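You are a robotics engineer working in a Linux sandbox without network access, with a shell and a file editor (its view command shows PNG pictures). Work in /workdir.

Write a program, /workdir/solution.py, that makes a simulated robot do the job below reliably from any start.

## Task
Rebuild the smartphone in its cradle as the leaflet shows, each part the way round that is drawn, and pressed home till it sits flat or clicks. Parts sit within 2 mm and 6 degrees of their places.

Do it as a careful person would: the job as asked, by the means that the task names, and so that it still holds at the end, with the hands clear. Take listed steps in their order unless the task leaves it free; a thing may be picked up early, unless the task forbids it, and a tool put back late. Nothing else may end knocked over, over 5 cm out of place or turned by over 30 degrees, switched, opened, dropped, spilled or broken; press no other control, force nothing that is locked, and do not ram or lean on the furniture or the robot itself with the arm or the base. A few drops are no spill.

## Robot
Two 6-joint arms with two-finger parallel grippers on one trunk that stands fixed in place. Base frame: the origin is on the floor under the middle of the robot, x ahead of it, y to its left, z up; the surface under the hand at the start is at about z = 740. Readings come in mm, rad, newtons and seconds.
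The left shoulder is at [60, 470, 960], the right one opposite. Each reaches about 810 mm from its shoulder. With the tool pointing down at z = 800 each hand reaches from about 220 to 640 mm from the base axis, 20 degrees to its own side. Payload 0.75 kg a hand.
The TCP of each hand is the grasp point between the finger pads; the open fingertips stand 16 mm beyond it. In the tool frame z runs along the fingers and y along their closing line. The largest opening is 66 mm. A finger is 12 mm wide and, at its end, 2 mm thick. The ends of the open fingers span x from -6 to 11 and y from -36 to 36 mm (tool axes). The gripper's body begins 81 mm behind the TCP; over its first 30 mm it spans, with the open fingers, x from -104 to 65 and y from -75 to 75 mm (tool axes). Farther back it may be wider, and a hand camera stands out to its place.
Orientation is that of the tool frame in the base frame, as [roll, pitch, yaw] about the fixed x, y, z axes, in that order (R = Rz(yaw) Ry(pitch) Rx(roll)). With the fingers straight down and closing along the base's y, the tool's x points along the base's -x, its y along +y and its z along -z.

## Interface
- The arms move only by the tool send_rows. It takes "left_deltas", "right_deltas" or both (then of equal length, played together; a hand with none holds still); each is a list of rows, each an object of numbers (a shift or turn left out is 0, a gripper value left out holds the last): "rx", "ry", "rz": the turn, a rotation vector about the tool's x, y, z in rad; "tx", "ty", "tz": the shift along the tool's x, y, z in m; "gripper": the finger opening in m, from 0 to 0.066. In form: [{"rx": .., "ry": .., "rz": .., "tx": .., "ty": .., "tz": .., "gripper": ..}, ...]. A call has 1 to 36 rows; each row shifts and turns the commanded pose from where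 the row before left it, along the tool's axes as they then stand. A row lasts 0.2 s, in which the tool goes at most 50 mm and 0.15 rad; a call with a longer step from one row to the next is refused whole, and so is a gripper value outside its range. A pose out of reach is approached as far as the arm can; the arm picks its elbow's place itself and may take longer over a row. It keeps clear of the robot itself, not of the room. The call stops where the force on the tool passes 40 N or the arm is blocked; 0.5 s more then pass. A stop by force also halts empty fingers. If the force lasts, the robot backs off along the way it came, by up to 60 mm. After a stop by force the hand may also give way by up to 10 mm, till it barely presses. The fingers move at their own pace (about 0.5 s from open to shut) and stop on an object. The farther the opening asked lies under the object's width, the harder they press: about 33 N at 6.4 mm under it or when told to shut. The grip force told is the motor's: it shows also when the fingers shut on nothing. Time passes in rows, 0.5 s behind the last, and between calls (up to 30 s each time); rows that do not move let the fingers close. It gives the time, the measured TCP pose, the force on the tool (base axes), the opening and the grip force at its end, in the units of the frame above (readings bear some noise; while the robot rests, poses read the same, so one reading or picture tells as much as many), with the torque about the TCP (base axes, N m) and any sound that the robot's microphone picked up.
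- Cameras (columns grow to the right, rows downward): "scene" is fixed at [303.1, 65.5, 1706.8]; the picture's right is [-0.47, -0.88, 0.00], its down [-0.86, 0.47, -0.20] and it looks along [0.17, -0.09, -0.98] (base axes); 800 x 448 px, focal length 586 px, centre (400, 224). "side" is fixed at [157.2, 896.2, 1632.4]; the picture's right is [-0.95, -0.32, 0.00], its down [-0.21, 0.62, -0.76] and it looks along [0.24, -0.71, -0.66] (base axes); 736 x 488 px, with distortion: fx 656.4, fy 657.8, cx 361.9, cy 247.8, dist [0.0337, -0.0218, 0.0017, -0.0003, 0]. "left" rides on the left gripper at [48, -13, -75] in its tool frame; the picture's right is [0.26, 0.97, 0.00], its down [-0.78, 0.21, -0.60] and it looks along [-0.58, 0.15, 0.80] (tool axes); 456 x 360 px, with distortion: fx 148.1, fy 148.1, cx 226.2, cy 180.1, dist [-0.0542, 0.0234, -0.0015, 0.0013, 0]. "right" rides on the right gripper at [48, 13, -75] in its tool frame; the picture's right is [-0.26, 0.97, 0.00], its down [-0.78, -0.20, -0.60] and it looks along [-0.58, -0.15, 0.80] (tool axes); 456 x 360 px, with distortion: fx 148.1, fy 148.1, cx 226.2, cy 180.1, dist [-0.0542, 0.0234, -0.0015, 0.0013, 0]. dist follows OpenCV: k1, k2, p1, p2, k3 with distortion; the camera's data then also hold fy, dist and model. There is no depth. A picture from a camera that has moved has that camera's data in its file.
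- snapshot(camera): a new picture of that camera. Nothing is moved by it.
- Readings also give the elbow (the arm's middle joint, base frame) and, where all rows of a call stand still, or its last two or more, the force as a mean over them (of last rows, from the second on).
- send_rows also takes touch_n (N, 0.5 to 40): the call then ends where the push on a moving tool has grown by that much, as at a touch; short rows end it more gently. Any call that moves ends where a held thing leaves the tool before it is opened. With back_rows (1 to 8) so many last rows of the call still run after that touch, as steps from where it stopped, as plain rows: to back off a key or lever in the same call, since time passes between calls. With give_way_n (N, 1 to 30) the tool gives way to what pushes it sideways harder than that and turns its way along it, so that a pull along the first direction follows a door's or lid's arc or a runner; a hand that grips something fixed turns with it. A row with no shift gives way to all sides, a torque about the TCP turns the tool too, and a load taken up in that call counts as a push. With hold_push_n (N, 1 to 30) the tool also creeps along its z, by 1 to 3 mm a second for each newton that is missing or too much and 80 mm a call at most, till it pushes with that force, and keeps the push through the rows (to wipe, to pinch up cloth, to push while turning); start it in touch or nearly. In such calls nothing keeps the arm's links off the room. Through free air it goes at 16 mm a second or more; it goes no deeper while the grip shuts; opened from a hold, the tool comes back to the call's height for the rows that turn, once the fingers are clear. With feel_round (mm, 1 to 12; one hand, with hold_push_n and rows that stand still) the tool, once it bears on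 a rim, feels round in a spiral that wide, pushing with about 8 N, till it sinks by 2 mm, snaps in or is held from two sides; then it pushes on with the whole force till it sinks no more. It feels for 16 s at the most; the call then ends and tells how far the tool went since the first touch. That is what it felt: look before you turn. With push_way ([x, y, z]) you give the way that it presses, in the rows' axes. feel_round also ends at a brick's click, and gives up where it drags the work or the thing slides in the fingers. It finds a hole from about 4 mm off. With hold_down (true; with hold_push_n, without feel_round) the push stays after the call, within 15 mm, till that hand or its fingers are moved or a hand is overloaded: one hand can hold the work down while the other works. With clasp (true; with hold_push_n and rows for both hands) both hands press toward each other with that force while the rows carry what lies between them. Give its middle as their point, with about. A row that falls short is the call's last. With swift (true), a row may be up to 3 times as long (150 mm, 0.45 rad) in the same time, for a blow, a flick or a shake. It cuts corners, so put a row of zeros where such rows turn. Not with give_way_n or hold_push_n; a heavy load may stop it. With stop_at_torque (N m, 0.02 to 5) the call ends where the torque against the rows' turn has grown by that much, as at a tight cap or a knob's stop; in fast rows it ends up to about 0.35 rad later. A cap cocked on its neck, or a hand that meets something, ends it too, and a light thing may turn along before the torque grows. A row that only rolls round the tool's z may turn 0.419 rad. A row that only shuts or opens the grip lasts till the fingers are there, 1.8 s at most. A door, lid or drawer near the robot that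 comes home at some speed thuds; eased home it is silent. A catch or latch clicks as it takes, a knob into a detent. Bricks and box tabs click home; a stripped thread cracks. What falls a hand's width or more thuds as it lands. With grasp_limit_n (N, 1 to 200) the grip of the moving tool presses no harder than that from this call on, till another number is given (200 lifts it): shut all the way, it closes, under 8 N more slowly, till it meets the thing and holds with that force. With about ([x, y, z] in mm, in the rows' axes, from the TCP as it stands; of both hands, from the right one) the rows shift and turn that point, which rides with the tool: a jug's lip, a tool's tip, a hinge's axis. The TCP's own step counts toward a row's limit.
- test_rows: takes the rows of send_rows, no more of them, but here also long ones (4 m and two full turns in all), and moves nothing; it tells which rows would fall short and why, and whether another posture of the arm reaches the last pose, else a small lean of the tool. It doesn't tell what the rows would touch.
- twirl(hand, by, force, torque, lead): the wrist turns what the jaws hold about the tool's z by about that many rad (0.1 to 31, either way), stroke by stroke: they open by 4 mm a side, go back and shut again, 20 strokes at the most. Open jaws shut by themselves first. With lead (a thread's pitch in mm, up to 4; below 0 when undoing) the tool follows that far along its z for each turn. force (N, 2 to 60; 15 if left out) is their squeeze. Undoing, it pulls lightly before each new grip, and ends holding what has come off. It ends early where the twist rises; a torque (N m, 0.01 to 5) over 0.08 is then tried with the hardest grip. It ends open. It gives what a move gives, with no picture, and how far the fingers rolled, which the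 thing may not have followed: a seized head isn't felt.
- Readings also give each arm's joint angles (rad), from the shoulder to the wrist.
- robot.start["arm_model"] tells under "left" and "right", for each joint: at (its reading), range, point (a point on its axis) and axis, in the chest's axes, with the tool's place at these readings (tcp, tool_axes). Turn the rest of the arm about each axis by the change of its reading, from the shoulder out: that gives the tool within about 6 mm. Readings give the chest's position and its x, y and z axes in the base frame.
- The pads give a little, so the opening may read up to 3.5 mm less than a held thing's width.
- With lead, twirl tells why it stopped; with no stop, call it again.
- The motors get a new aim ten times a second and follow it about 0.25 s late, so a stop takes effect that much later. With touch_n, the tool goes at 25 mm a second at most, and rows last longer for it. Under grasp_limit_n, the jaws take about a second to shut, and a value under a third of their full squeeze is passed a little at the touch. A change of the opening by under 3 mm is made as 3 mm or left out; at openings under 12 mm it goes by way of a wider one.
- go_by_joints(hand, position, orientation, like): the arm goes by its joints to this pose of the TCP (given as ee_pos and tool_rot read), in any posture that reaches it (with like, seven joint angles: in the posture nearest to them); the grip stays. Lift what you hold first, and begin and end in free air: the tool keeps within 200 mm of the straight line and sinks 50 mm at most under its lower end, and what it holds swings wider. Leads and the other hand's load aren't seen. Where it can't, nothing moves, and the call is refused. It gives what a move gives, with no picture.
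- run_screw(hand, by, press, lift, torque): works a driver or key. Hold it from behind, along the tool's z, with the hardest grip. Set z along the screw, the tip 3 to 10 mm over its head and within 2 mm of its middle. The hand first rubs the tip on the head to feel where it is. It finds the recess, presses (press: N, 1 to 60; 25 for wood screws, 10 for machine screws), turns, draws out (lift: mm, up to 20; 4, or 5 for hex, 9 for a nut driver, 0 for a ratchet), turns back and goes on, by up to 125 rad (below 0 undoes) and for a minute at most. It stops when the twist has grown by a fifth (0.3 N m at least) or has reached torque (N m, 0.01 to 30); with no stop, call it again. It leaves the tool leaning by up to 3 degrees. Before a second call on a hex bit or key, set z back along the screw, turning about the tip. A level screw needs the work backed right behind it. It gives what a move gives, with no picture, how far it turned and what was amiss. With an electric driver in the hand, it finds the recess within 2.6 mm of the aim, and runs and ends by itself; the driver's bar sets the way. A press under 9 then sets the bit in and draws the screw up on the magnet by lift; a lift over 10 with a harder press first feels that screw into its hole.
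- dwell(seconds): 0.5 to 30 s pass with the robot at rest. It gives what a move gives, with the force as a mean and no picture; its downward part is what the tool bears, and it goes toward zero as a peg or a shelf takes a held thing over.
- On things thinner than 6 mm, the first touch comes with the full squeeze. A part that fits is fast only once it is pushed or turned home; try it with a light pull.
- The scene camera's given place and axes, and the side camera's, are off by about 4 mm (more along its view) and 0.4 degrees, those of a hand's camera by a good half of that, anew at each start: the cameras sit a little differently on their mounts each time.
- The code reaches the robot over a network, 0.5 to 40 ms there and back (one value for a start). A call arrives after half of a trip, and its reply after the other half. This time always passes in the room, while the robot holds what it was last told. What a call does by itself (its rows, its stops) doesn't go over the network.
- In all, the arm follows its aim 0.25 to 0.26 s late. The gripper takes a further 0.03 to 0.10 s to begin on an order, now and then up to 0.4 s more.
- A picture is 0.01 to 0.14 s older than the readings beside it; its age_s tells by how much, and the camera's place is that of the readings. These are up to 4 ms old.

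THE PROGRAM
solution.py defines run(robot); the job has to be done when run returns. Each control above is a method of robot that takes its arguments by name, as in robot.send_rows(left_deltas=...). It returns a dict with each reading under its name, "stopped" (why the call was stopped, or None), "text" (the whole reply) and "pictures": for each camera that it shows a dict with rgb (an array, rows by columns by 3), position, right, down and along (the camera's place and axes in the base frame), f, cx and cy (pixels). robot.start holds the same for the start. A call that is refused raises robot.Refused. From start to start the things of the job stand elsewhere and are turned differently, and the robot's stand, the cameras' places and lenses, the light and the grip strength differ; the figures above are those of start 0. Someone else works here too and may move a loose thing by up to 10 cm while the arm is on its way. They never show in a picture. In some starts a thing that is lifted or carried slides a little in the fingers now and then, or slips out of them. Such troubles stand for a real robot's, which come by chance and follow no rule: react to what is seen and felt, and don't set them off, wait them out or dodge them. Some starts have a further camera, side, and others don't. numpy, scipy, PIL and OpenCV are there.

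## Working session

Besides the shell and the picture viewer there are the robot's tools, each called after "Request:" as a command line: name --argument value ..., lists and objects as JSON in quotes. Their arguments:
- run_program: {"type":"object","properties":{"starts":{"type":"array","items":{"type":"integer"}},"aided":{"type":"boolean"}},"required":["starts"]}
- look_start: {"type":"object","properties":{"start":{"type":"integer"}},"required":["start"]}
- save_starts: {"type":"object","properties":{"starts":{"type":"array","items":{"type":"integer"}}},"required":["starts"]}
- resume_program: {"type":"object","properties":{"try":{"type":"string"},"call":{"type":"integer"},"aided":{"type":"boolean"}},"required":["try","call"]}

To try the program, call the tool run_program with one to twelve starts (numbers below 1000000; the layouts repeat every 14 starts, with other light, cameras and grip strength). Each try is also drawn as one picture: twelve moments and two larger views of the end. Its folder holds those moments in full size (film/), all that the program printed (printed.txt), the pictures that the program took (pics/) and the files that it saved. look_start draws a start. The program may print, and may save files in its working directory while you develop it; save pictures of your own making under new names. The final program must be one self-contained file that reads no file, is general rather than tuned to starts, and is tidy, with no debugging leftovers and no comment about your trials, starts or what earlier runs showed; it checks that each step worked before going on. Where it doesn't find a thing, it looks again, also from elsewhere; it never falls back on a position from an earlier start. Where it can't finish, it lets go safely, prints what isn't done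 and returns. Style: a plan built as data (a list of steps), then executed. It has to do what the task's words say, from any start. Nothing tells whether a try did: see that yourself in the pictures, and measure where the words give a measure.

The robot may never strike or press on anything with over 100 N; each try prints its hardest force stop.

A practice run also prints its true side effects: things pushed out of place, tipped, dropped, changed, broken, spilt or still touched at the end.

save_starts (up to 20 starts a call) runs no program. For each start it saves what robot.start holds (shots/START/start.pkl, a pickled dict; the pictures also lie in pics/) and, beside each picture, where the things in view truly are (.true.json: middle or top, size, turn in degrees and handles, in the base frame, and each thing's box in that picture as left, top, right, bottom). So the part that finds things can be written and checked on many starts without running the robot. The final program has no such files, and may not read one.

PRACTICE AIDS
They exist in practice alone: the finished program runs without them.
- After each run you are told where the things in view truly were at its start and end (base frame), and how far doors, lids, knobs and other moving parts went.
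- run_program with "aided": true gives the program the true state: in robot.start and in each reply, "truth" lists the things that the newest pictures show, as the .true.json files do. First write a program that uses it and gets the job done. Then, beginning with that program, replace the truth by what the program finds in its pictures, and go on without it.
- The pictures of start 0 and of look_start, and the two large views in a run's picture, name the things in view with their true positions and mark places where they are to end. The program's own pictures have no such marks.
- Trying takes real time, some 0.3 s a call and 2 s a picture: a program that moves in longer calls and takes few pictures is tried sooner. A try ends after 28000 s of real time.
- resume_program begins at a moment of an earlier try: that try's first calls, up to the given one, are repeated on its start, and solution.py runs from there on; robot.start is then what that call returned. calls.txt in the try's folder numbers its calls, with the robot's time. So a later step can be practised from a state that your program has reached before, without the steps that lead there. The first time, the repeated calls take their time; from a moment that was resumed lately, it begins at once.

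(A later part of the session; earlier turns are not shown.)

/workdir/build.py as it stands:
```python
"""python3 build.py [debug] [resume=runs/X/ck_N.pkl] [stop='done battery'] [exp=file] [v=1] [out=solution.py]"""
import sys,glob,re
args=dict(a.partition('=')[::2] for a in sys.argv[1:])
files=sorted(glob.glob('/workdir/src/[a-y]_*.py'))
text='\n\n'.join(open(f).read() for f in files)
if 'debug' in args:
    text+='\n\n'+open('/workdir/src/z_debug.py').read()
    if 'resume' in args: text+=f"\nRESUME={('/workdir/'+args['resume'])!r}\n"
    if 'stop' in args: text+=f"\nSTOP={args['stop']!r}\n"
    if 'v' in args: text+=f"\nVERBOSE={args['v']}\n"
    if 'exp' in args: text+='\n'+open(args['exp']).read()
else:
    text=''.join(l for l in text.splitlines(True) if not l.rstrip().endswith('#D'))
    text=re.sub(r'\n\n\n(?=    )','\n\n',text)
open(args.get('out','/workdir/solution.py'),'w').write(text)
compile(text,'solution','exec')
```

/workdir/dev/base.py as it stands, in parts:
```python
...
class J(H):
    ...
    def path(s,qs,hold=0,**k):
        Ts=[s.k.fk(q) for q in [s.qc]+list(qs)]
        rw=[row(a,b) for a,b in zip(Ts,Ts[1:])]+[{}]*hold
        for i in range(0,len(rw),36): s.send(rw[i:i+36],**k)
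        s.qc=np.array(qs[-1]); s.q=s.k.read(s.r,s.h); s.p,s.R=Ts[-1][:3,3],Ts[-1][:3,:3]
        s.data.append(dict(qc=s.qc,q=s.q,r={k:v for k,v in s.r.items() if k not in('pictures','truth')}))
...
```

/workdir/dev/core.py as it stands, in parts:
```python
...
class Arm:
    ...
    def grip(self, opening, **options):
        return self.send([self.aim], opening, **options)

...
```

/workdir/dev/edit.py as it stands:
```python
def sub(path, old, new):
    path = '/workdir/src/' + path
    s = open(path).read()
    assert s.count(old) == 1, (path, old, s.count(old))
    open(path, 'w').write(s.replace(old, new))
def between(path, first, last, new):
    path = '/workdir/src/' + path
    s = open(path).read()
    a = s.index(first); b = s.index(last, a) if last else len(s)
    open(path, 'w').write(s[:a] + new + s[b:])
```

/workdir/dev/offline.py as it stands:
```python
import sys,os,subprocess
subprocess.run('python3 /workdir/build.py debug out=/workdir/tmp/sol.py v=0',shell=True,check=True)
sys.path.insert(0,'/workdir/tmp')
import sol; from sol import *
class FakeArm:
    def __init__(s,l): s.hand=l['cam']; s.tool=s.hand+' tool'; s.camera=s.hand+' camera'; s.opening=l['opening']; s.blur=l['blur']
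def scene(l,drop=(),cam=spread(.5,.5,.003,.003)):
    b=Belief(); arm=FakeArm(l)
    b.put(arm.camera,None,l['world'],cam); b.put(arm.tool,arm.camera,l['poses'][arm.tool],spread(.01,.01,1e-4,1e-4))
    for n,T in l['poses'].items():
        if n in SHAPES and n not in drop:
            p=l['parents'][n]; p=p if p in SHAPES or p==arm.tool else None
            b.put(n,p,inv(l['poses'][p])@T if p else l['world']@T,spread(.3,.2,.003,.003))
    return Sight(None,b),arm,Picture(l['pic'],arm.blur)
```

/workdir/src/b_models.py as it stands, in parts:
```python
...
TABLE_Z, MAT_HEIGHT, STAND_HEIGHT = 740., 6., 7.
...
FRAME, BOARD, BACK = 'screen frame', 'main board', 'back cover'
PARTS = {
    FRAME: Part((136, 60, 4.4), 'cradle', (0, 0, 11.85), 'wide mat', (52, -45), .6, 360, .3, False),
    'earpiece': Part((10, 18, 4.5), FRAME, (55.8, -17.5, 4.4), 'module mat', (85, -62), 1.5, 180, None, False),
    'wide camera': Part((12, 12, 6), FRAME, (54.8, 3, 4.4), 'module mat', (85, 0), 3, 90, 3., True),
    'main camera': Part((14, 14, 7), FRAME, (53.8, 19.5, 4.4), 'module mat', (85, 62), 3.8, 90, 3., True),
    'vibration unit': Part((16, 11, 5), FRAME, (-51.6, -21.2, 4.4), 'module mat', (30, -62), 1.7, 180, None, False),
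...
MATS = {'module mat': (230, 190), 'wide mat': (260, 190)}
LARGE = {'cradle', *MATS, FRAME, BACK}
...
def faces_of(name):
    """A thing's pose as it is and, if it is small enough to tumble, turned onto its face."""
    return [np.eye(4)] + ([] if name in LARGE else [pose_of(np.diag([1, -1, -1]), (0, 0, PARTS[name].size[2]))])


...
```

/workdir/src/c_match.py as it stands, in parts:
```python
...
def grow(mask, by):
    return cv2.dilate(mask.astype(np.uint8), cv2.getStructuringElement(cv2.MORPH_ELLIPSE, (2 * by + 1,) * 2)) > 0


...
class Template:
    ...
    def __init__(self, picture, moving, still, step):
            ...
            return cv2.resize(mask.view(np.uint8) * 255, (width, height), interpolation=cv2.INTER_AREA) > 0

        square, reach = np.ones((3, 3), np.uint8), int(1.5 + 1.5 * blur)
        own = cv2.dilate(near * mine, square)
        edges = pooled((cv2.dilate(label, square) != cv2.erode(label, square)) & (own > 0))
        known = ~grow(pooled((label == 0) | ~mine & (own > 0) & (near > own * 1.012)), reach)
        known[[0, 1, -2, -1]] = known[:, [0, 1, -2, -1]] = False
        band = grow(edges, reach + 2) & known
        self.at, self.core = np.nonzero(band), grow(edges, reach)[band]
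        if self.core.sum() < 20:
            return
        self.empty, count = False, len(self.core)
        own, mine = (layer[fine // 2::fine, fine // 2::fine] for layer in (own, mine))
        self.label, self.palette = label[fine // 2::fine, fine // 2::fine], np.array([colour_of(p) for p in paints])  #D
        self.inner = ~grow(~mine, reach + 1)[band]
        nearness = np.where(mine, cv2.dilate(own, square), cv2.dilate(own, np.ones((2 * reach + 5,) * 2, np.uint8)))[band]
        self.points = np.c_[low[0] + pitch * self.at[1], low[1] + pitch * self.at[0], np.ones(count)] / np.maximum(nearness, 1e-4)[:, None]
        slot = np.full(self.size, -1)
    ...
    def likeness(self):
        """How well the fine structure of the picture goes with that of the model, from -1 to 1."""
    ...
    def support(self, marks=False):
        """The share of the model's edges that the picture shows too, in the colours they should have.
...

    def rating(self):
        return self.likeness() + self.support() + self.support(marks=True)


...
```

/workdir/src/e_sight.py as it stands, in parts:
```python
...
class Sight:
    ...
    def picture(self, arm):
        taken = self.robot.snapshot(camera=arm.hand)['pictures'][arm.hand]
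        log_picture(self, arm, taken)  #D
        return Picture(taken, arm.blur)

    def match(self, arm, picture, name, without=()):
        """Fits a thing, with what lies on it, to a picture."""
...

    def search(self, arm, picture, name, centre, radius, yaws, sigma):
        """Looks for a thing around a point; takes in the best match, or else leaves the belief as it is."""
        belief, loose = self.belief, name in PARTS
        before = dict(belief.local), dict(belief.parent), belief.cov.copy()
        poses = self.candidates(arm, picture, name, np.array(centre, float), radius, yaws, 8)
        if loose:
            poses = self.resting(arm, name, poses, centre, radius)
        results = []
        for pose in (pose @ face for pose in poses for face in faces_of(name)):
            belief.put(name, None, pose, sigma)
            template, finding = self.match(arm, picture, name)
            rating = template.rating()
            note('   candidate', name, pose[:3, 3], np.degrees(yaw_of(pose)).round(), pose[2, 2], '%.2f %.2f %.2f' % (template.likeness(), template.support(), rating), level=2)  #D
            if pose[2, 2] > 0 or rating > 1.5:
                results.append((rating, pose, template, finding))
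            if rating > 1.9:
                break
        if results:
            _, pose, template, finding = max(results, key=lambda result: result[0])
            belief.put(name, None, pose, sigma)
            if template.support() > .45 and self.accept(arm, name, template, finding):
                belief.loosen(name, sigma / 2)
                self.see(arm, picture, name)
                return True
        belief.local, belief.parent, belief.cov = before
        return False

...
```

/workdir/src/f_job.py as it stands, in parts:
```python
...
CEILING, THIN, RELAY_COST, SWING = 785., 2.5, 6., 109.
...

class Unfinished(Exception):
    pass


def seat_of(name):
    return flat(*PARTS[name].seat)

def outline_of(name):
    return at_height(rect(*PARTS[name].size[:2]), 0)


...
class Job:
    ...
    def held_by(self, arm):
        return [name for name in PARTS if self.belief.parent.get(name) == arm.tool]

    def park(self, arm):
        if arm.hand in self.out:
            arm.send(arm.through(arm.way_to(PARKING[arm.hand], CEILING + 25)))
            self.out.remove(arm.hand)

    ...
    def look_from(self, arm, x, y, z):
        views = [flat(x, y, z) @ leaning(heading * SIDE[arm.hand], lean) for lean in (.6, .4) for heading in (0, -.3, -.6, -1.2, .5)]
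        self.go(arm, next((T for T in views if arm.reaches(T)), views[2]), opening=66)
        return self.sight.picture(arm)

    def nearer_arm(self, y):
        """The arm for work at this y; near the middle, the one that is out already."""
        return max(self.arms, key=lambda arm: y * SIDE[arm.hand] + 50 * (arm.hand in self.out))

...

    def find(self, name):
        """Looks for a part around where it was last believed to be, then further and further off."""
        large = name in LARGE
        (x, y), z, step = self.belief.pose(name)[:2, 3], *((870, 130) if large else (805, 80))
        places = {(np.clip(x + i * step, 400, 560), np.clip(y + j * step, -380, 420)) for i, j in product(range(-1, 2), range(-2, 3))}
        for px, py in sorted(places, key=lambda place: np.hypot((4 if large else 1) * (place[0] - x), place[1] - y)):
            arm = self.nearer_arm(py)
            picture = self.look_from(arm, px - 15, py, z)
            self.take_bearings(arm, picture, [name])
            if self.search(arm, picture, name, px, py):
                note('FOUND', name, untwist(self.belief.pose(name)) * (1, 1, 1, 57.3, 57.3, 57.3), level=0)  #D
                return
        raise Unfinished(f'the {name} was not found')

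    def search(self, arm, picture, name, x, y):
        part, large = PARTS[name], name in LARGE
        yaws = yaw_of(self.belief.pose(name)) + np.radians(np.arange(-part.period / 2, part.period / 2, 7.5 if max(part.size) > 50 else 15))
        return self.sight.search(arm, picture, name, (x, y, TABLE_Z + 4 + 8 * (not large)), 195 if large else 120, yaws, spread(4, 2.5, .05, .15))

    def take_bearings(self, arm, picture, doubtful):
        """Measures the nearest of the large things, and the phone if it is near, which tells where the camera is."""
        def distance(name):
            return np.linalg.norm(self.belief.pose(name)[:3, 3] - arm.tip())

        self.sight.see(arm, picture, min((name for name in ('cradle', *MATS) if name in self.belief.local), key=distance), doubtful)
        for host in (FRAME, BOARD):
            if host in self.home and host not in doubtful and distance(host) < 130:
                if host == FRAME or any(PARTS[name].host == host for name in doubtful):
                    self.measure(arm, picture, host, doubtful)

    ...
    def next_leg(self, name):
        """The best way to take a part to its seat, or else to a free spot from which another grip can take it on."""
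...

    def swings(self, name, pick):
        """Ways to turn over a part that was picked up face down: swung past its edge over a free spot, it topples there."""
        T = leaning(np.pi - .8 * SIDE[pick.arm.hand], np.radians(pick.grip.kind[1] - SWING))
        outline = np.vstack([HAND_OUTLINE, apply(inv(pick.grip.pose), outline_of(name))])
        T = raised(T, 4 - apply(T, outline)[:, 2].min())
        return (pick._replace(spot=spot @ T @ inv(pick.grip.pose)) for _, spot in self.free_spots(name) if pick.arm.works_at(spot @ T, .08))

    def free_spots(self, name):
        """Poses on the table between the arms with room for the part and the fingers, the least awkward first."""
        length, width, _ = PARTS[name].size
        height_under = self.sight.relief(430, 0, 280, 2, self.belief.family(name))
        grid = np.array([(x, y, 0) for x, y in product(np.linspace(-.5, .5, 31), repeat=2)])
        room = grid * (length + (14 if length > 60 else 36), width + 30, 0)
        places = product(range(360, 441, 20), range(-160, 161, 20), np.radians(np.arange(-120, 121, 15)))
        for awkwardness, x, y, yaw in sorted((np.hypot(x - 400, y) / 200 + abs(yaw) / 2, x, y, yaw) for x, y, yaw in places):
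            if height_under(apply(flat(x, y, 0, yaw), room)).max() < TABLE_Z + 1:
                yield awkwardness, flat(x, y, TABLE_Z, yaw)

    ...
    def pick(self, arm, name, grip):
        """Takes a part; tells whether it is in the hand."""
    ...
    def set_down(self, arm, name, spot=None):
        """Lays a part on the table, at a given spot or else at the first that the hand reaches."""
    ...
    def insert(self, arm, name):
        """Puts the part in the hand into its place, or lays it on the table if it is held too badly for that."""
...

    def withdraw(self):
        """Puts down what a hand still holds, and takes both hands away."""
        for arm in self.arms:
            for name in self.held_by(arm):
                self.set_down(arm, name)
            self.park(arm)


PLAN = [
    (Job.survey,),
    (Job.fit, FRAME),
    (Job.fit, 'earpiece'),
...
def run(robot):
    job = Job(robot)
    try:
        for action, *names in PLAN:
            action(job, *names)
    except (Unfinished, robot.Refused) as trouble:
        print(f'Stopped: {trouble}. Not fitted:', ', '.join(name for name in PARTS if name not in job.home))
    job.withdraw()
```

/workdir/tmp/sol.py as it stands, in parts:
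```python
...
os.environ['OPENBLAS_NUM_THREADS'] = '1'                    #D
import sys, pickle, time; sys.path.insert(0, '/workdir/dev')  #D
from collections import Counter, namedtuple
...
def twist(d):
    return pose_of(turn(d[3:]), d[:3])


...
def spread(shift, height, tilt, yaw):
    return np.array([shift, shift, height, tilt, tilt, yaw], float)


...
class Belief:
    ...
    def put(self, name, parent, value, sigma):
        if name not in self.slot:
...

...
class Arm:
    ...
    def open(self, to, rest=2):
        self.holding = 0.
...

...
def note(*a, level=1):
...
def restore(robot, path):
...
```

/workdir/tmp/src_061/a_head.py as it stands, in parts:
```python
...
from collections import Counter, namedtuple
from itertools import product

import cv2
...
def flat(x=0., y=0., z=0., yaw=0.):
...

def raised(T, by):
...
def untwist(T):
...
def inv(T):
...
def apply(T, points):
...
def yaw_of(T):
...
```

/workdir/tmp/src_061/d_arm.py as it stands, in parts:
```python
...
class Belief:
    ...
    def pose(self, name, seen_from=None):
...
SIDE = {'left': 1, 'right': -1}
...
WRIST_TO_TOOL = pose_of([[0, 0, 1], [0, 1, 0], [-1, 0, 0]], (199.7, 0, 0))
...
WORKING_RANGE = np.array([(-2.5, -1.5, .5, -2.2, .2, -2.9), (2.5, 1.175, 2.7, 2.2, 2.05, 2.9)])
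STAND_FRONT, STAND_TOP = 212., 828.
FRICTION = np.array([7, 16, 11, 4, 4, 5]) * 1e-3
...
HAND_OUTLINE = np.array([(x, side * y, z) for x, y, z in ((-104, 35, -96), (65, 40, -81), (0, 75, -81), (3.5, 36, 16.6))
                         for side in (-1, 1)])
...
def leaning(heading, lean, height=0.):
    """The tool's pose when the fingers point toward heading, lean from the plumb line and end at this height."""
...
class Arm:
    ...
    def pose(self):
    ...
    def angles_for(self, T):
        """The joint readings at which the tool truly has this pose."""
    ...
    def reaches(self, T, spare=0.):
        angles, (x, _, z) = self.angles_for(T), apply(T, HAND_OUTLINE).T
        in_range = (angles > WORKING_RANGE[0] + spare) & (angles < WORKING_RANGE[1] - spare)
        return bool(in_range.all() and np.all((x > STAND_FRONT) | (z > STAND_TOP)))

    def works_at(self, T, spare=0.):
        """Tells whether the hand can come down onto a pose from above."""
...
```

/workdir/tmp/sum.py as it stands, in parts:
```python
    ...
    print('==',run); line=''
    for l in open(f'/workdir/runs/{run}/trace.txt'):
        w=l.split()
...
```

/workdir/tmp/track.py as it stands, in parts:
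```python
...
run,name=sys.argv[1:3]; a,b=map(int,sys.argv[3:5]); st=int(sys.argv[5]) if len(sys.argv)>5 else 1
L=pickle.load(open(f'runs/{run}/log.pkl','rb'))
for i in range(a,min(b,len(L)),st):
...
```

```bash
cd /workdir && cat > tmp/ed.py <<'EOF'
from edit import *
sub('c_match.py', """        self.at, self.core = np.nonzero(band), grow(edges, reach)[band]
""", """        self.at, self.core, self.extent = np.nonzero(band), grow(edges, reach)[band], grow(edges, reach).sum()
""")
sub('c_match.py', """    def rating(self):
""", """    def in_view(self):
        \"\"\"The share of the model's edges that can be checked in the picture.\"\"\"
        return 0. if self.empty else (self.core & self.inside).sum() / self.extent

    def rating(self):
""")
sub('e_sight.py', """'%.2f %.2f %.2f' % (template.likeness(), template.support(), rating), level=2)""", """'%.2f %.2f %.2f view %.2f' % (template.likeness(), template.support(), rating, template.in_view()), level=2)""")
EOF
cd tmp && python3 ed.py && cd .. && cat > tmp/fp1.py <<'EOF'
import sys; sys.path.insert(0,'/workdir/dev')
from offline import *
import re
for run in sys.argv[1:]:
    L=pickle.load(open(f'runs/{run}/log.pkl','rb'))
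    pic=None
    for line in open(f'runs/{run}/trace.txt'):
        m=re.match(r'  picture (\d+)',line)
        if m: pic=int(m.group(1))
        m=re.match(r'FOUND (.*?) \[(.*)\]',line)
        if m and m.group(1) not in (BACK,):
            n=m.group(1); v=np.array(m.group(2).split(),float); v[3:]/=57.3
            T=twist(v)
            s,arm,p=scene(L[pic]); s.belief.put(n,None,T,spread(1,1,.02,.05))
            t=s.match(arm,p,n)[0]
            print(run,pic,n,v[:3].round(),'face %.0f'%T[2,2],'like %.2f sup %.2f rating %.2f view %.2f'%(t.likeness(),t.support(),t.rating(),t.in_view()))
EOF
python3 tmp/fp1.py 063_start61 063_start68
```

```text
Traceback (most recent call last):
  File "/workdir/tmp/ed.py", line 1, in <module>
    from edit import *
ModuleNotFoundError: No module named 'edit'
python3.13: can't open file '/workdir/tmp/tmp/fp1.py': [Errno 2] No such file or directory
```

```bash
cd /workdir && PYTHONPATH=dev python3 tmp/ed.py && cat > tmp/fp1.py <<'EOF'
import sys; sys.path.insert(0,'/workdir/dev')
from offline import *
import re
for run in sys.argv[1:]:
    L=pickle.load(open(f'runs/{run}/log.pkl','rb'))
    pic=None
    for line in open(f'runs/{run}/trace.txt'):
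        m=re.match(r'  picture (\d+)',line)
        if m: pic=int(m.group(1))
        m=re.match(r'FOUND (.*?) \[(.*)\]',line)
        if m and m.group(1) not in (BACK,):
            n=m.group(1); v=np.array(m.group(2).split(),float); v[3:]/=57.3
            T=twist(v)
            s,arm,p=scene(L[pic]); s.belief.put(n,None,T,spread(1,1,.02,.05))
            t=s.match(arm,p,n)[0]
            print(run,pic,n,v[:3].round(),'face %.0f'%T[2,2],'like %.2f sup %.2f rating %.2f view %.2f'%(t.likeness(),t.support(),t.rating(),t.in_view()))
EOF
python3 tmp/fp1.py 063_start61 063_start68
```

```text
063_start61 7 card reader [394.  -1. 741.] face -1 like 0.98 sup 0.83 rating 1.81 view 1.00
063_start61 10 card reader [358. -71. 741.] face -1 like 0.94 sup 0.78 rating 1.72 view 1.00
063_start61 11 card reader [360. -70. 742.] face -1 like 0.98 sup 0.82 rating 1.80 view 1.00
063_start61 15 card reader [396.  -1. 738.] face 1 like 0.98 sup 0.86 rating 2.38 view 1.00
063_start61 19 card reader [395.  -2. 742.] face -1 like 0.98 sup 0.80 rating 1.77 view 1.00
063_start61 23 chip shield [374.  36. 742.] face -1 like 0.97 sup 0.93 rating 1.90 view 1.00
063_start61 26 chip shield [374.  37. 743.] face -1 like 0.98 sup 0.93 rating 1.91 view 1.00
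063_start61 30 chip shield [340. -35. 741.] face -1 like 0.95 sup 0.86 rating 1.82 view 1.00
063_start61 33 chip shield [340. -36. 742.] face -1 like 0.96 sup 0.88 rating 1.86 view 1.00
063_start61 37 board cover [345.  27. 745.] face -1 like 0.93 sup 0.79 rating 1.71 view 1.00
063_start61 40 board cover [346.  26. 743.] face -1 like 0.92 sup 0.78 rating 1.70 view 1.00
063_start61 49 board cover [523. 149. 756.] face 1 like 0.88 sup 0.53 rating 1.41 view 1.00
063_start61 52 board cover [543. 141. 757.] face 1 like 0.08 sup 0.22 rating 0.10 view 1.00
063_start61 56 wide camera [461.  -6. 740.] face 1 like 0.94 sup 0.56 rating 1.50 view 0.99
063_start61 59 wide camera [301. -34. 746.] face -1 like 0.96 sup 0.76 rating 1.80 view 0.29
063_start61 62 wide camera [301.  -0. 746.] face -1 like 0.72 sup 0.60 rating 1.38 view 0.30
063_start61 65 wide camera [301.  26. 746.] face -1 like 0.95 sup 0.70 rating 1.65 view 0.30
063_start61 72 earpiece [415.  41. 744.] face -1 like 0.98 sup 0.90 rating 1.88 view 0.63
063_start61 76 earpiece [391. -34. 741.] face 1 like 0.98 sup 0.92 rating 2.50 view 1.00
063_start61 80 earpiece [430. -56. 744.] face -1 like 0.99 sup 0.93 rating 2.06 view 1.00
063_start61 84 earpiece [443.  53. 740.] face 1 like 0.99 sup 0.93 rating 2.51 view 1.00
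063_start68 7 card reader [393.  16. 742.] face -1 like 0.98 sup 0.89 rating 1.87 view 1.00
063_start68 11 card reader [372.  23. 738.] face 1 like 0.98 sup 0.87 rating 2.44 view 1.00
063_start68 17 card reader [490.  37. 762.] face -1 like 0.99 sup 0.77 rating 1.76 view 0.30
063_start68 23 card reader [491.  30. 760.] face -1 like 0.87 sup -0.02 rating 0.84 view 0.07
063_start68 27 card reader [491.  29. 760.] face -1 like 0.99 sup 0.70 rating 1.66 view 0.19
063_start68 31 chip shield [413.  22. 742.] face -1 like 0.99 sup 0.95 rating 2.01 view 1.00
063_start68 35 chip shield [371.  24. 738.] face 1 like 0.94 sup 0.84 rating 2.21 view 1.00
063_start68 39 chip shield [356.  19. 744.] face -1 like 0.89 sup 0.81 rating 1.70 view 1.00
063_start68 43 chip shield [372.  18. 739.] face 1 like 0.96 sup 0.88 rating 2.28 view 1.00
063_start68 46 board cover [409. -65. 758.] face 1 like 0.93 sup 0.84 rating 2.36 view 1.00
063_start68 50 board cover [394.  74. 745.] face -1 like 0.91 sup 0.73 rating 1.64 view 1.00
063_start68 54 board cover [390.  74. 743.] face 1 like 0.96 sup 0.80 rating 2.41 view 1.00
063_start68 58 board cover [393.  79. 744.] face -1 like 0.90 sup 0.73 rating 1.62 view 1.00
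063_start68 62 wide camera [306.  42. 747.] face -1 like 0.72 sup 0.65 rating 1.51 view 0.43
063_start68 68 wide camera [303. 200. 746.] face -1 like 0.85 sup 0.67 rating 1.53 view 0.34
063_start68 72 wide camera [302. 272. 747.] face -1 like 0.96 sup 0.75 rating 1.76 view 0.31
063_start68 75 wide camera [302. 269. 746.] face -1 like 0.92 sup 0.73 rating 1.65 view 0.29
063_start68 84 earpiece [ 398. -106.  746.] face 1 like 0.96 sup -0.04 rating 0.92 view 0.16
```

```bash
cd /workdir && python3 tmp/fp1.py $(ls runs | grep -E '^0(5[0-9]|6[0-2])_' | while read r; do [ -f runs/$r/log.pkl ] && echo $r; done) 2>&1 | tail -60
```

```text
056_start45 27 wide camera [412.  92. 742.] face 1 like 0.93 sup 0.85 rating 2.27 view 1.00
056_start47 86 main board [418.  97. 749.] face 1 like 0.90 sup 0.80 rating 2.27 view 1.00
056_start50 7 screen frame [480.  77. 745.] face 1 like 0.91 sup 0.83 rating 2.34 view 0.96
056_start50 123 battery [537. -47. 764.] face 1 like 0.96 sup 0.73 rating 2.20 view 0.89
058_start47 9 screen frame [376.  31. 740.] face 1 like 0.92 sup 0.78 rating 2.26 view 0.97
058_start53 16 earpiece [347.  -6. 740.] face 1 like 0.98 sup 0.93 rating 2.25 view 1.00
058_start55 71 loudspeaker [436.  74. 740.] face 1 like 0.99 sup 0.89 rating 2.52 view 1.00
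058_start55 98 main board [588.  68. 756.] face 1 like 0.73 sup 0.55 rating 1.68 view 0.73
058_start55 101 main board [586.  94. 739.] face 1 like 0.68 sup 0.59 rating 1.73 view 0.83
058_start55 192 board cover [522.  19. 767.] face 1 like 0.95 sup 0.79 rating 2.34 view 0.96
058_start57 16 earpiece [345.  28. 740.] face 1 like 0.98 sup 0.91 rating 2.54 view 1.00
058_start57 161 board cover [531.  26. 768.] face 1 like 0.91 sup 0.66 rating 2.15 view 0.85
061_start65 144 speaker cover [434.  69. 739.] face 1 like 0.95 sup 0.85 rating 2.42 view 1.00
061_start66 29 wide camera [345.  75. 740.] face 1 like 0.91 sup 0.73 rating 2.06 view 1.00
061_start68 27 wide camera [438.  57. 740.] face 1 like 0.94 sup 0.82 rating 2.31 view 1.00
061_start69 28 wide camera [405.  51. 741.] face 1 like 0.90 sup 0.57 rating 1.51 view 0.87
061_start69 96 card reader [374. -37. 738.] face 1 like 0.62 sup 0.41 rating 0.89 view 1.00
062_start69 0 card reader [375. -39. 741.] face -1 like 0.99 sup 0.89 rating 1.87 view 1.00
062_start69 5 card reader [388.   4. 738.] face 1 like 0.98 sup 0.88 rating 2.33 view 1.00
```

```bash
cd /workdir && cat > tmp/ed.py <<'EOF'
from edit import *
sub('e_sight.py', """    def search(self, arm, picture, name, centre, radius, yaws, sigma):
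""", """    def search(self, arm, picture, name, centre, radius, yaws, sigma, least_rating=0.):
""")
sub('e_sight.py', """            if pose[2, 2] > 0 or rating > 1.5:
                results.append((rating, pose, template, finding))
            if rating > 1.9:
                break
""", """            if name in LARGE or template.in_view() > .55 and rating > (least_rating if pose[2, 2] > 0 else 1.5):
                results.append((rating, pose, template, finding))
                if rating > 1.9:
                    break
""")
between('f_job.py', "    def find(self, name):", "    def take_bearings", '''    def find(self, name):
        """Looks for a part around where it was last believed to be: first for a sure match nearby, then for any."""
        large = name in LARGE
        (x, y), z, step = self.belief.pose(name)[:2, 3], *((870, 130) if large else (805, 80))
        places = {(np.clip(x + i * step, 400, 560), np.clip(y + j * step, -380, 420)) for i, j in product(range(-1, 2), range(-2, 3))}
        places = sorted(places, key=lambda place: np.hypot((4 if large else 1) * (place[0] - x), place[1] - y))
        for (px, py), least_rating in [*product([] if large else places[:5], [1.8]), *product(places, [0])]:
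            arm = self.nearer_arm(py)
            picture = self.look_from(arm, px - 15, py, z)
            self.take_bearings(arm, picture, [name])
            if self.search(arm, picture, name, px, py, least_rating):
                note('FOUND', name, untwist(self.belief.pose(name)) * (1, 1, 1, 57.3, 57.3, 57.3), level=0)  #D
                return
        raise Unfinished(f'the {name} was not found')

    def search(self, arm, picture, name, x, y, least_rating=0.):
        part, large = PARTS[name], name in LARGE
        yaws = yaw_of(self.belief.pose(name)) + np.radians(np.arange(-part.period / 2, part.period / 2, 7.5 if max(part.size) > 50 else 15))
        centre, radius = (x, y, TABLE_Z + (4 if large else 12)), 195 if large else 120
        return self.sight.search(arm, picture, name, centre, radius, yaws, spread(4, 2.5, .05, .15), least_rating)

''')
sub('d_arm.py', """        angles, (x, _, z) = self.angles_for(T), apply(T, HAND_OUTLINE).T
""", """        wrist = (T @ inv(WRIST_TO_TOOL))[:3, 3] - WRIST_RADIUS
        angles, (x, _, z) = self.angles_for(T), np.vstack([apply(T, HAND_OUTLINE), wrist]).T
""")
sub('d_arm.py', "STAND_FRONT, STAND_TOP = 212., 828.", "STAND_FRONT, STAND_TOP, WRIST_RADIUS = 212., 828., 52.")
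between('f_job.py', "    def swings(self, name, pick):", "    def free_spots", '''    def swings(self, name, pick):
        """Ways to turn over a part that was picked up face down: swung past its edge over a free spot, it topples there."""
        T = leaning(np.pi - .8 * SIDE[pick.arm.hand], np.radians(pick.grip.kind[1] - SWING))
        outline = np.vstack([HAND_OUTLINE, apply(inv(pick.grip.pose), outline_of(name))])
        T = raised(T, 4 - apply(T, outline)[:, 2].min())
        return (pick._replace(spot=spot @ T @ inv(pick.grip.pose)) for _, spot in self.free_spots(name) if pick.arm.works_at(spot @ T, .08))

''')
between('f_job.py', "    def withdraw(self):", "PLAN = [", '''    def withdraw(self):
        """Puts down what a hand still holds, and takes both hands away."""
        for arm in self.arms:
            for name in self.held_by(arm):
                with suppress(*TROUBLES):
                    self.set_down(arm, name)
                arm.open(min(arm.opening + 10, 66))
            self.park(arm)


''')
sub('f_job.py', """class Unfinished(Exception):
    pass
""", """class Unfinished(Exception):
    pass


TROUBLES = Unfinished, Dropped, np.linalg.LinAlgError
""")
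sub('f_job.py', "except (Unfinished, robot.Refused) as trouble", "except (*TROUBLES, robot.Refused) as trouble")
sub('a_head.py', "from itertools import product\n", "from contextlib import suppress\nfrom itertools import product\n")
EOF
PYTHONPATH=dev python3 tmp/ed.py && cat > tmp/sw1.py <<'EOF'
import sys; sys.path.insert(0,'/workdir/dev')
from offline import *
import glob
# which swing legs exist for each part, for each layout, with the part face down in front of the cradle
class R: pass
for run in ['061_start60','061_start61','061_start65','061_start68']:
    ck=sorted(glob.glob(f'runs/{run}/ck_*.pkl'),key=lambda f:int(f.split('_')[-1][:-4]))[3]
    r=R(); r.start=None; r.Refused=None
    job=restore(r,ck)
    for name in ['card reader','chip shield','board cover','battery',BOARD,'earpiece']:
        out=[]
        for x,y,yaw in [(380,-40,.3),(400,60,1.5),(360,0,-2.4),(420,0,3)]:
            job.belief.put(name,None,flat(x,y,740,yaw)@faces_of(name)[1],spread(1,1,.01,.01))
            t=time.time(); leg=job.next_leg(name)
            if leg:
                T=leg.spot@leg.grip.pose
                out.append(f"{leg.arm.hand[0]}{leg.grip.kind} to {leg.spot[:2,3].round()} wrist {(T@inv(WRIST_TO_TOOL))[:3,3].round()} {time.time()-t:.1f}s")
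            else: out.append(f'NONE {time.time()-t:.1f}s')
        print(run[-2:],name,*out,sep=' | ')
EOF
python3 tmp/sw1.py
```

```text
60 | card reader | l(3, 36) to [400.  -1.] wrist [403. 204. 841.] 0.1s | l(2, 36) to [400.  -1.] wrist [403. 204. 841.] 0.1s | l(0, 36) to [400.  -1.] wrist [403. 204. 841.] 0.1s | l(1, 36) to [400.  -1.] wrist [403. 204. 841.] 0.1s
60 | chip shield | l(3, 36) to [380. -21.] wrist [383. 184. 841.] 0.1s | l(2, 36) to [380. -21.] wrist [383. 184. 841.] 0.1s | l(0, 36) to [380. -21.] wrist [383. 184. 841.] 0.1s | l(1, 36) to [380. -21.] wrist [383. 184. 841.] 0.1s
60 | board cover | r(0, 36) to [360. -18.] wrist [ 363. -224.  841.] 0.1s | l(2, 36) to [360.  -2.] wrist [363. 204. 841.] 0.1s | l(0, 36) to [360.  -2.] wrist [363. 204. 841.] 0.1s | l(2, 36) to [360.  -2.] wrist [363. 204. 841.] 0.1s
60 | battery | l(3, 44) to [360. -42.] wrist [363. 152. 860.] 0.1s | l(2, 44) to [360. -42.] wrist [363. 152. 861.] 0.1s | l(0, 44) to [360. -42.] wrist [363. 152. 861.] 0.1s | l(1, 44) to [360. -42.] wrist [363. 152. 860.] 0.1s
60 | main board | r(0, 36) to [360. -38.] wrist [ 363. -244.  841.] 0.1s | l(2, 36) to [360.  38.] wrist [363. 244. 841.] 0.1s | l(0, 36) to [360.  38.] wrist [363. 244. 841.] 0.1s | l(2, 36) to [360.  38.] wrist [363. 244. 841.] 0.1s
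60 | earpiece | l(3, 36) to [360.  19.] wrist [363. 224. 841.] 0.1s | l(2, 36) to [360.  19.] wrist [363. 224. 841.] 0.1s | l(0, 36) to [360.  19.] wrist [363. 224. 841.] 0.1s | l(1, 44) to [360.  18.] wrist [363. 212. 853.] 0.1s
61 | card reader | l(3, 36) to [400.  -1.] wrist [403. 204. 841.] 0.1s | l(2, 36) to [400.  -1.] wrist [403. 204. 841.] 0.1s | l(0, 36) to [400.  -1.] wrist [403. 204. 841.] 0.1s | l(1, 36) to [400.  -1.] wrist [403. 204. 841.] 0.1s
61 | chip shield | l(3, 36) to [380. -21.] wrist [383. 184. 841.] 0.1s | l(2, 36) to [380. -21.] wrist [383. 184. 841.] 0.1s | l(0, 36) to [380. -21.] wrist [383. 184. 841.] 0.1s | l(1, 36) to [380. -21.] wrist [383. 184. 841.] 0.1s
61 | board cover | r(0, 36) to [360. -18.] wrist [ 363. -224.  841.] 0.1s | l(2, 36) to [359. -22.] wrist [416. 177. 841.] 0.1s | l(0, 36) to [359. -22.] wrist [416. 177. 841.] 0.1s | l(2, 36) to [359. -22.] wrist [416. 177. 841.] 0.1s
61 | battery | l(3, 44) to [360. -42.] wrist [363. 152. 860.] 0.1s | l(2, 44) to [360. -42.] wrist [363. 152. 861.] 0.1s | l(0, 44) to [360. -42.] wrist [363. 152. 861.] 0.1s | l(1, 44) to [360. -42.] wrist [363. 152. 860.] 0.1s
61 | main board | r(0, 36) to [380. -58.] wrist [ 383. -264.  841.] 0.1s | l(2, 36) to [400. -82.] wrist [403. 124. 841.] 0.1s | l(0, 36) to [400. -82.] wrist [403. 124. 841.] 0.1s | l(2, 36) to [400. -82.] wrist [403. 124. 841.] 0.1s
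61 | earpiece | l(3, 36) to [360.  39.] wrist [363. 244. 841.] 0.1s | l(2, 36) to [360.  39.] wrist [363. 244. 841.] 0.1s | l(0, 36) to [360.  39.] wrist [363. 244. 841.] 0.1s | l(1, 44) to [360.  18.] wrist [363. 212. 853.] 0.1s
65 | card reader | l(3, 44) to [400.  38.] wrist [403. 232. 853.] 0.1s | l(2, 36) to [400.  39.] wrist [403. 244. 841.] 0.1s | r(3, 36) to [400.  41.] wrist [ 403. -164.  841.] 0.1s | l(1, 44) to [400.  38.] wrist [403. 232. 853.] 0.1s
65 | chip shield | l(3, 44) to [400.  38.] wrist [403. 232. 853.] 0.1s | l(2, 36) to [400.  39.] wrist [403. 244. 841.] 0.1s | r(3, 36) to [400.  41.] wrist [ 403. -164.  841.] 0.1s | l(1, 44) to [400.  38.] wrist [403. 232. 853.] 0.1s
65 | board cover | r(0, 44) to [380.  64.] wrist [ 383. -132.  853.] 0.1s | l(2, 36) to [360.  38.] wrist [363. 244. 841.] 0.1s | r(2, 44) to [380.  64.] wrist [ 383. -132.  853.] 0.1s | l(2, 44) to [360.  36.] wrist [363. 232. 853.] 0.1s
65 | battery | l(3, 44) to [360.  58.] wrist [363. 252. 860.] 0.1s | l(2, 44) to [360.  58.] wrist [363. 252. 861.] 0.1s | r(2, 44) to [360.  42.] wrist [ 363. -152.  861.] 0.1s | l(1, 44) to [360.  58.] wrist [363. 252. 860.] 0.1s
65 | main board | r(0, 44) to [360.  63.] wrist [ 363. -132.  853.] 0.1s | l(2, 36) to [360.  38.] wrist [363. 244. 841.] 0.1s | r(2, 44) to [360.  63.] wrist [ 363. -132.  853.] 0.1s | l(2, 44) to [360.  37.] wrist [363. 232. 853.] 0.1s
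65 | earpiece | l(3, 44) to [360.  18.] wrist [363. 212. 853.] 0.1s | l(2, 36) to [360.  19.] wrist [363. 224. 841.] 0.1s | l(0, 36) to [360.  19.] wrist [363. 224. 841.] 0.1s | l(1, 44) to [360.  18.] wrist [363. 212. 853.] 0.1s
68 | card reader | l(3, 44) to [380.  18.] wrist [383. 212. 853.] 0.2s | l(2, 36) to [380.  19.] wrist [383. 224. 841.] 0.1s | l(0, 36) to [380.  19.] wrist [383. 224. 841.] 0.1s | l(1, 36) to [380.  19.] wrist [383. 224. 841.] 0.1s
68 | chip shield | l(3, 44) to [360.  -2.] wrist [363. 192. 853.] 0.1s | l(2, 36) to [400.  39.] wrist [403. 244. 841.] 0.1s | l(0, 36) to [400.  39.] wrist [403. 244. 841.] 0.1s | l(1, 36) to [400.  39.] wrist [403. 244. 841.] 0.1s
68 | board cover | r(0, 44) to [360.  44.] wrist [ 363. -152.  853.] 0.1s | l(2, 36) to [380.  38.] wrist [383. 244. 841.] 0.1s | r(2, 44) to [360.  44.] wrist [ 363. -152.  853.] 0.1s | l(2, 44) to [360.  16.] wrist [363. 212. 853.] 0.1s
68 | battery | l(3, 44) to [360.  58.] wrist [363. 252. 860.] 0.1s | l(2, 44) to [360.  58.] wrist [363. 252. 861.] 0.1s | r(2, 44) to [360.  42.] wrist [ 363. -152.  861.] 0.1s | l(1, 44) to [360.  58.] wrist [363. 252. 860.] 0.1s
68 | main board | r(0, 44) to [360.  63.] wrist [ 363. -132.  853.] 0.1s | l(2, 36) to [400.  78.] wrist [403. 284. 841.] 0.1s | r(2, 44) to [360.  63.] wrist [ 363. -132.  853.] 0.1s | l(2, 44) to [360.  37.] wrist [363. 232. 853.] 0.1s
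68 | earpiece | l(3, 44) to [360.  18.] wrist [363. 212. 853.] 0.1s | l(2, 36) to [360.  19.] wrist [416. 217. 841.] 0.1s | l(0, 36) to [360.  19.] wrist [416. 217. 841.] 0.1s | l(1, 44) to [360.  18.] wrist [363. 212. 853.] 0.1s
```

```bash
cd /workdir && cat > tmp/sw2.py <<'EOF'
import sys; sys.path.insert(0,'/workdir/dev')
from offline import *
import glob
class R: pass
run='061_start60'
ck=sorted(glob.glob(f'runs/{run}/ck_*.pkl'),key=lambda f:int(f.split('_')[-1][:-4]))[3]
r=R(); r.start=None; r.Refused=None
job=restore(r,ck)
print({n:untwist(job.belief.pose(n))[[0,1,5]] for n in ('cradle',*MATS)})
for arm in job.arms:
  s=SIDE[arm.hand]
  for rel in (-65,-73):
    for x,y in ((360,0),(400,0),(420,0),(400,-60*s),(400,60*s)):
        row=[]
        for h in range(0,121,15):
            T=leaning(np.pi-np.radians(h)*s,np.radians(rel)); T=raised(T,4-apply(T,HAND_OUTLINE)[:,2].min()); T=flat(x,y,740)@T
            q=arm.angles_for(T)
            row.append(f"{h}:{'Y' if arm.works_at(T,.08) else 'n'}({q[3]:.1f},{q[4]:.1f},{q[5]:.1f})")
        print(arm.hand[0],rel,x,y,*row)
EOF
python3 tmp/sw2.py
```

```text
{'cradle': array([540.7 ,  -3.88,  -0.  ]), 'module mat': array([ 485.67, -222.69,   -0.25]), 'wide mat': array([514.63, 189.4 ,   0.1 ])}
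l -65 360 0 0:n(1.4,1.1,-2.3) 15:n(1.8,0.9,-2.5) 30:n(2.2,0.8,-2.7) 45:n(2.7,0.7,-3.0) 60:n(-3.0,0.7,3.1) 75:n(-2.5,0.8,2.9) 90:Y(-2.0,0.8,2.6) 105:Y(-1.6,1.0,2.4) 120:Y(-1.3,1.2,2.3)
l -65 400 0 0:n(1.5,1.0,-2.3) 15:n(1.8,0.9,-2.5) 30:n(2.3,0.7,-2.7) 45:n(2.8,0.7,-3.0) 60:n(-2.9,0.7,3.0) 75:n(-2.4,0.7,2.8) 90:Y(-1.9,0.8,2.5) 105:Y(-1.5,1.0,2.3) 120:n(-1.2,1.2,2.2)
l -65 420 0 0:n(1.5,1.0,-2.3) 15:n(1.8,0.8,-2.4) 30:n(2.3,0.7,-2.7) 45:n(2.9,0.6,-3.0) 60:n(-2.8,0.6,3.0) 75:n(-2.3,0.7,2.7) 90:Y(-1.8,0.8,2.4) 105:Y(-1.5,1.0,2.3) 120:n(-1.2,1.3,2.1)
l -65 400 -60 0:n(1.3,1.1,-2.0) 15:n(1.6,0.9,-2.2) 30:n(2.1,0.7,-2.5) 45:n(2.6,0.6,-2.8) 60:n(-3.0,0.5,3.1) 75:n(-2.4,0.6,2.7) 90:Y(-1.9,0.7,2.4) 105:Y(-1.5,0.9,2.2) 120:n(-1.2,1.2,2.0)
l -65 400 60 0:n(1.6,1.0,-2.5) 15:n(2.0,0.9,-2.7) 30:n(2.5,0.8,-2.9) 45:n(3.0,0.8,-3.1) 60:n(-2.8,0.8,3.0) 75:n(-2.3,0.8,2.8) 90:Y(-1.8,0.9,2.6) 105:Y(-1.5,1.1,2.4) 120:Y(-1.2,1.3,2.3)
l -73 360 0 0:n(1.5,1.2,-2.4) 15:n(1.9,1.0,-2.6) 30:n(2.3,1.0,-2.8) 45:n(2.8,0.9,-3.0) 60:n(-3.0,0.9,3.1) 75:n(-2.6,0.9,2.9) 90:Y(-2.1,1.0,2.7) 105:Y(-1.7,1.1,2.5) 120:Y(-1.4,1.3,2.3)
l -73 400 0 0:n(1.6,1.2,-2.4) 15:n(1.9,1.0,-2.6) 30:n(2.4,0.9,-2.8) 45:n(2.9,0.9,-3.0) 60:n(-2.9,0.9,3.1) 75:n(-2.4,0.9,2.8) 90:Y(-2.0,1.0,2.6) 105:Y(-1.6,1.1,2.4) 120:n(-1.4,1.3,2.2)
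l -73 420 0 0:n(1.6,1.1,-2.3) 15:n(2.0,1.0,-2.6) 30:n(2.4,0.9,-2.8) 45:n(2.9,0.8,-3.0) 60:n(-2.9,0.8,3.0) 75:n(-2.4,0.9,2.8) 90:Y(-1.9,1.0,2.6) 105:Y(-1.6,1.1,2.3) 120:n(-1.3,1.4,2.1)
l -73 400 -60 0:n(1.5,1.2,-2.1) 15:n(1.8,1.0,-2.3) 30:n(2.2,0.8,-2.6) 45:n(2.7,0.7,-2.9) 60:n(-3.0,0.7,3.1) 75:n(-2.5,0.8,2.8) 90:Y(-2.0,0.9,2.5) 105:n(-1.6,1.0,2.3) 120:n(-1.4,1.3,2.0)
l -73 400 60 0:n(1.7,1.1,-2.6) 15:n(2.1,1.0,-2.8) 30:n(2.5,1.0,-2.9) 45:n(3.0,1.0,-3.1) 60:n(-2.8,1.0,3.1) 75:n(-2.4,1.0,2.9) 90:Y(-1.9,1.1,2.7) 105:Y(-1.6,1.2,2.5) 120:Y(-1.3,1.4,2.4)
r -65 360 0 0:n(-1.4,1.1,2.3) 15:n(-1.8,0.9,2.5) 30:n(-2.2,0.8,2.7) 45:n(-2.7,0.7,3.0) 60:n(3.0,0.7,-3.1) 75:n(2.5,0.8,-2.8) 90:Y(2.0,0.8,-2.6) 105:Y(1.6,1.0,-2.4) 120:Y(1.3,1.2,-2.2)
r -65 400 0 0:n(-1.5,1.1,2.3) 15:n(-1.8,0.9,2.5) 30:n(-2.3,0.7,2.7) 45:n(-2.8,0.7,3.0) 60:n(2.9,0.7,-3.0) 75:n(2.3,0.7,-2.7) 90:Y(1.9,0.8,-2.5) 105:Y(1.5,1.0,-2.3) 120:n(1.2,1.2,-2.1)
r -65 420 0 0:n(-1.5,1.0,2.3) 15:n(-1.8,0.8,2.5) 30:n(-2.3,0.7,2.7) 45:n(-2.9,0.6,3.0) 60:n(2.8,0.6,-3.0) 75:n(2.3,0.7,-2.7) 90:Y(1.8,0.8,-2.4) 105:Y(1.4,1.0,-2.2) 120:n(1.2,1.3,-2.1)
r -65 400 60 0:n(-1.3,1.1,2.0) 15:n(-1.6,0.9,2.2) 30:n(-2.1,0.7,2.5) 45:n(-2.6,0.6,2.8) 60:n(3.0,0.5,-3.0) 75:n(2.4,0.6,-2.7) 90:Y(1.8,0.7,-2.3) 105:Y(1.5,0.9,-2.1) 120:n(1.2,1.2,-1.9)
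r -65 400 -60 0:n(-1.6,1.0,2.5) 15:n(-2.0,0.9,2.7) 30:n(-2.5,0.8,2.9) 45:n(-3.0,0.8,3.1) 60:n(2.8,0.8,-3.0) 75:n(2.3,0.8,-2.8) 90:Y(1.8,0.9,-2.6) 105:Y(1.5,1.1,-2.4) 120:Y(1.2,1.3,-2.3)
r -73 360 0 0:n(-1.5,1.2,2.4) 15:n(-1.9,1.1,2.6) 30:n(-2.3,1.0,2.8) 45:n(-2.8,0.9,3.0) 60:n(3.0,0.9,-3.1) 75:n(2.5,0.9,-2.9) 90:Y(2.1,1.0,-2.7) 105:Y(1.7,1.1,-2.5) 120:Y(1.4,1.3,-2.3)
r -73 400 0 0:n(-1.6,1.2,2.4) 15:n(-1.9,1.0,2.6) 30:n(-2.4,0.9,2.8) 45:n(-2.9,0.9,3.0) 60:n(2.9,0.9,-3.0) 75:n(2.4,0.9,-2.8) 90:Y(2.0,1.0,-2.6) 105:Y(1.6,1.1,-2.4) 120:n(1.3,1.3,-2.2)
r -73 420 0 0:n(-1.6,1.1,2.4) 15:n(-2.0,1.0,2.6) 30:n(-2.4,0.9,2.8) 45:n(-2.9,0.8,3.0) 60:n(2.9,0.8,-3.0) 75:n(2.4,0.9,-2.8) 90:Y(1.9,1.0,-2.5) 105:Y(1.6,1.1,-2.3) 120:n(1.3,1.4,-2.1)
r -73 400 60 0:n(-1.5,1.2,2.1) 15:n(-1.8,1.0,2.4) 30:n(-2.2,0.8,2.6) 45:n(-2.7,0.7,2.9) 60:n(3.0,0.7,-3.1) 75:n(2.5,0.8,-2.8) 90:Y(2.0,0.9,-2.5) 105:n(1.6,1.0,-2.2) 120:n(1.3,1.3,-2.0)
r -73 400 -60 0:n(-1.7,1.1,2.6) 15:n(-2.1,1.0,2.8) 30:n(-2.5,1.0,3.0) 45:n(-3.0,1.0,3.1) 60:n(2.8,1.0,-3.0) 75:n(2.3,1.0,-2.9) 90:Y(1.9,1.1,-2.7) 105:Y(1.6,1.2,-2.5) 120:Y(1.3,1.4,-2.3)
```

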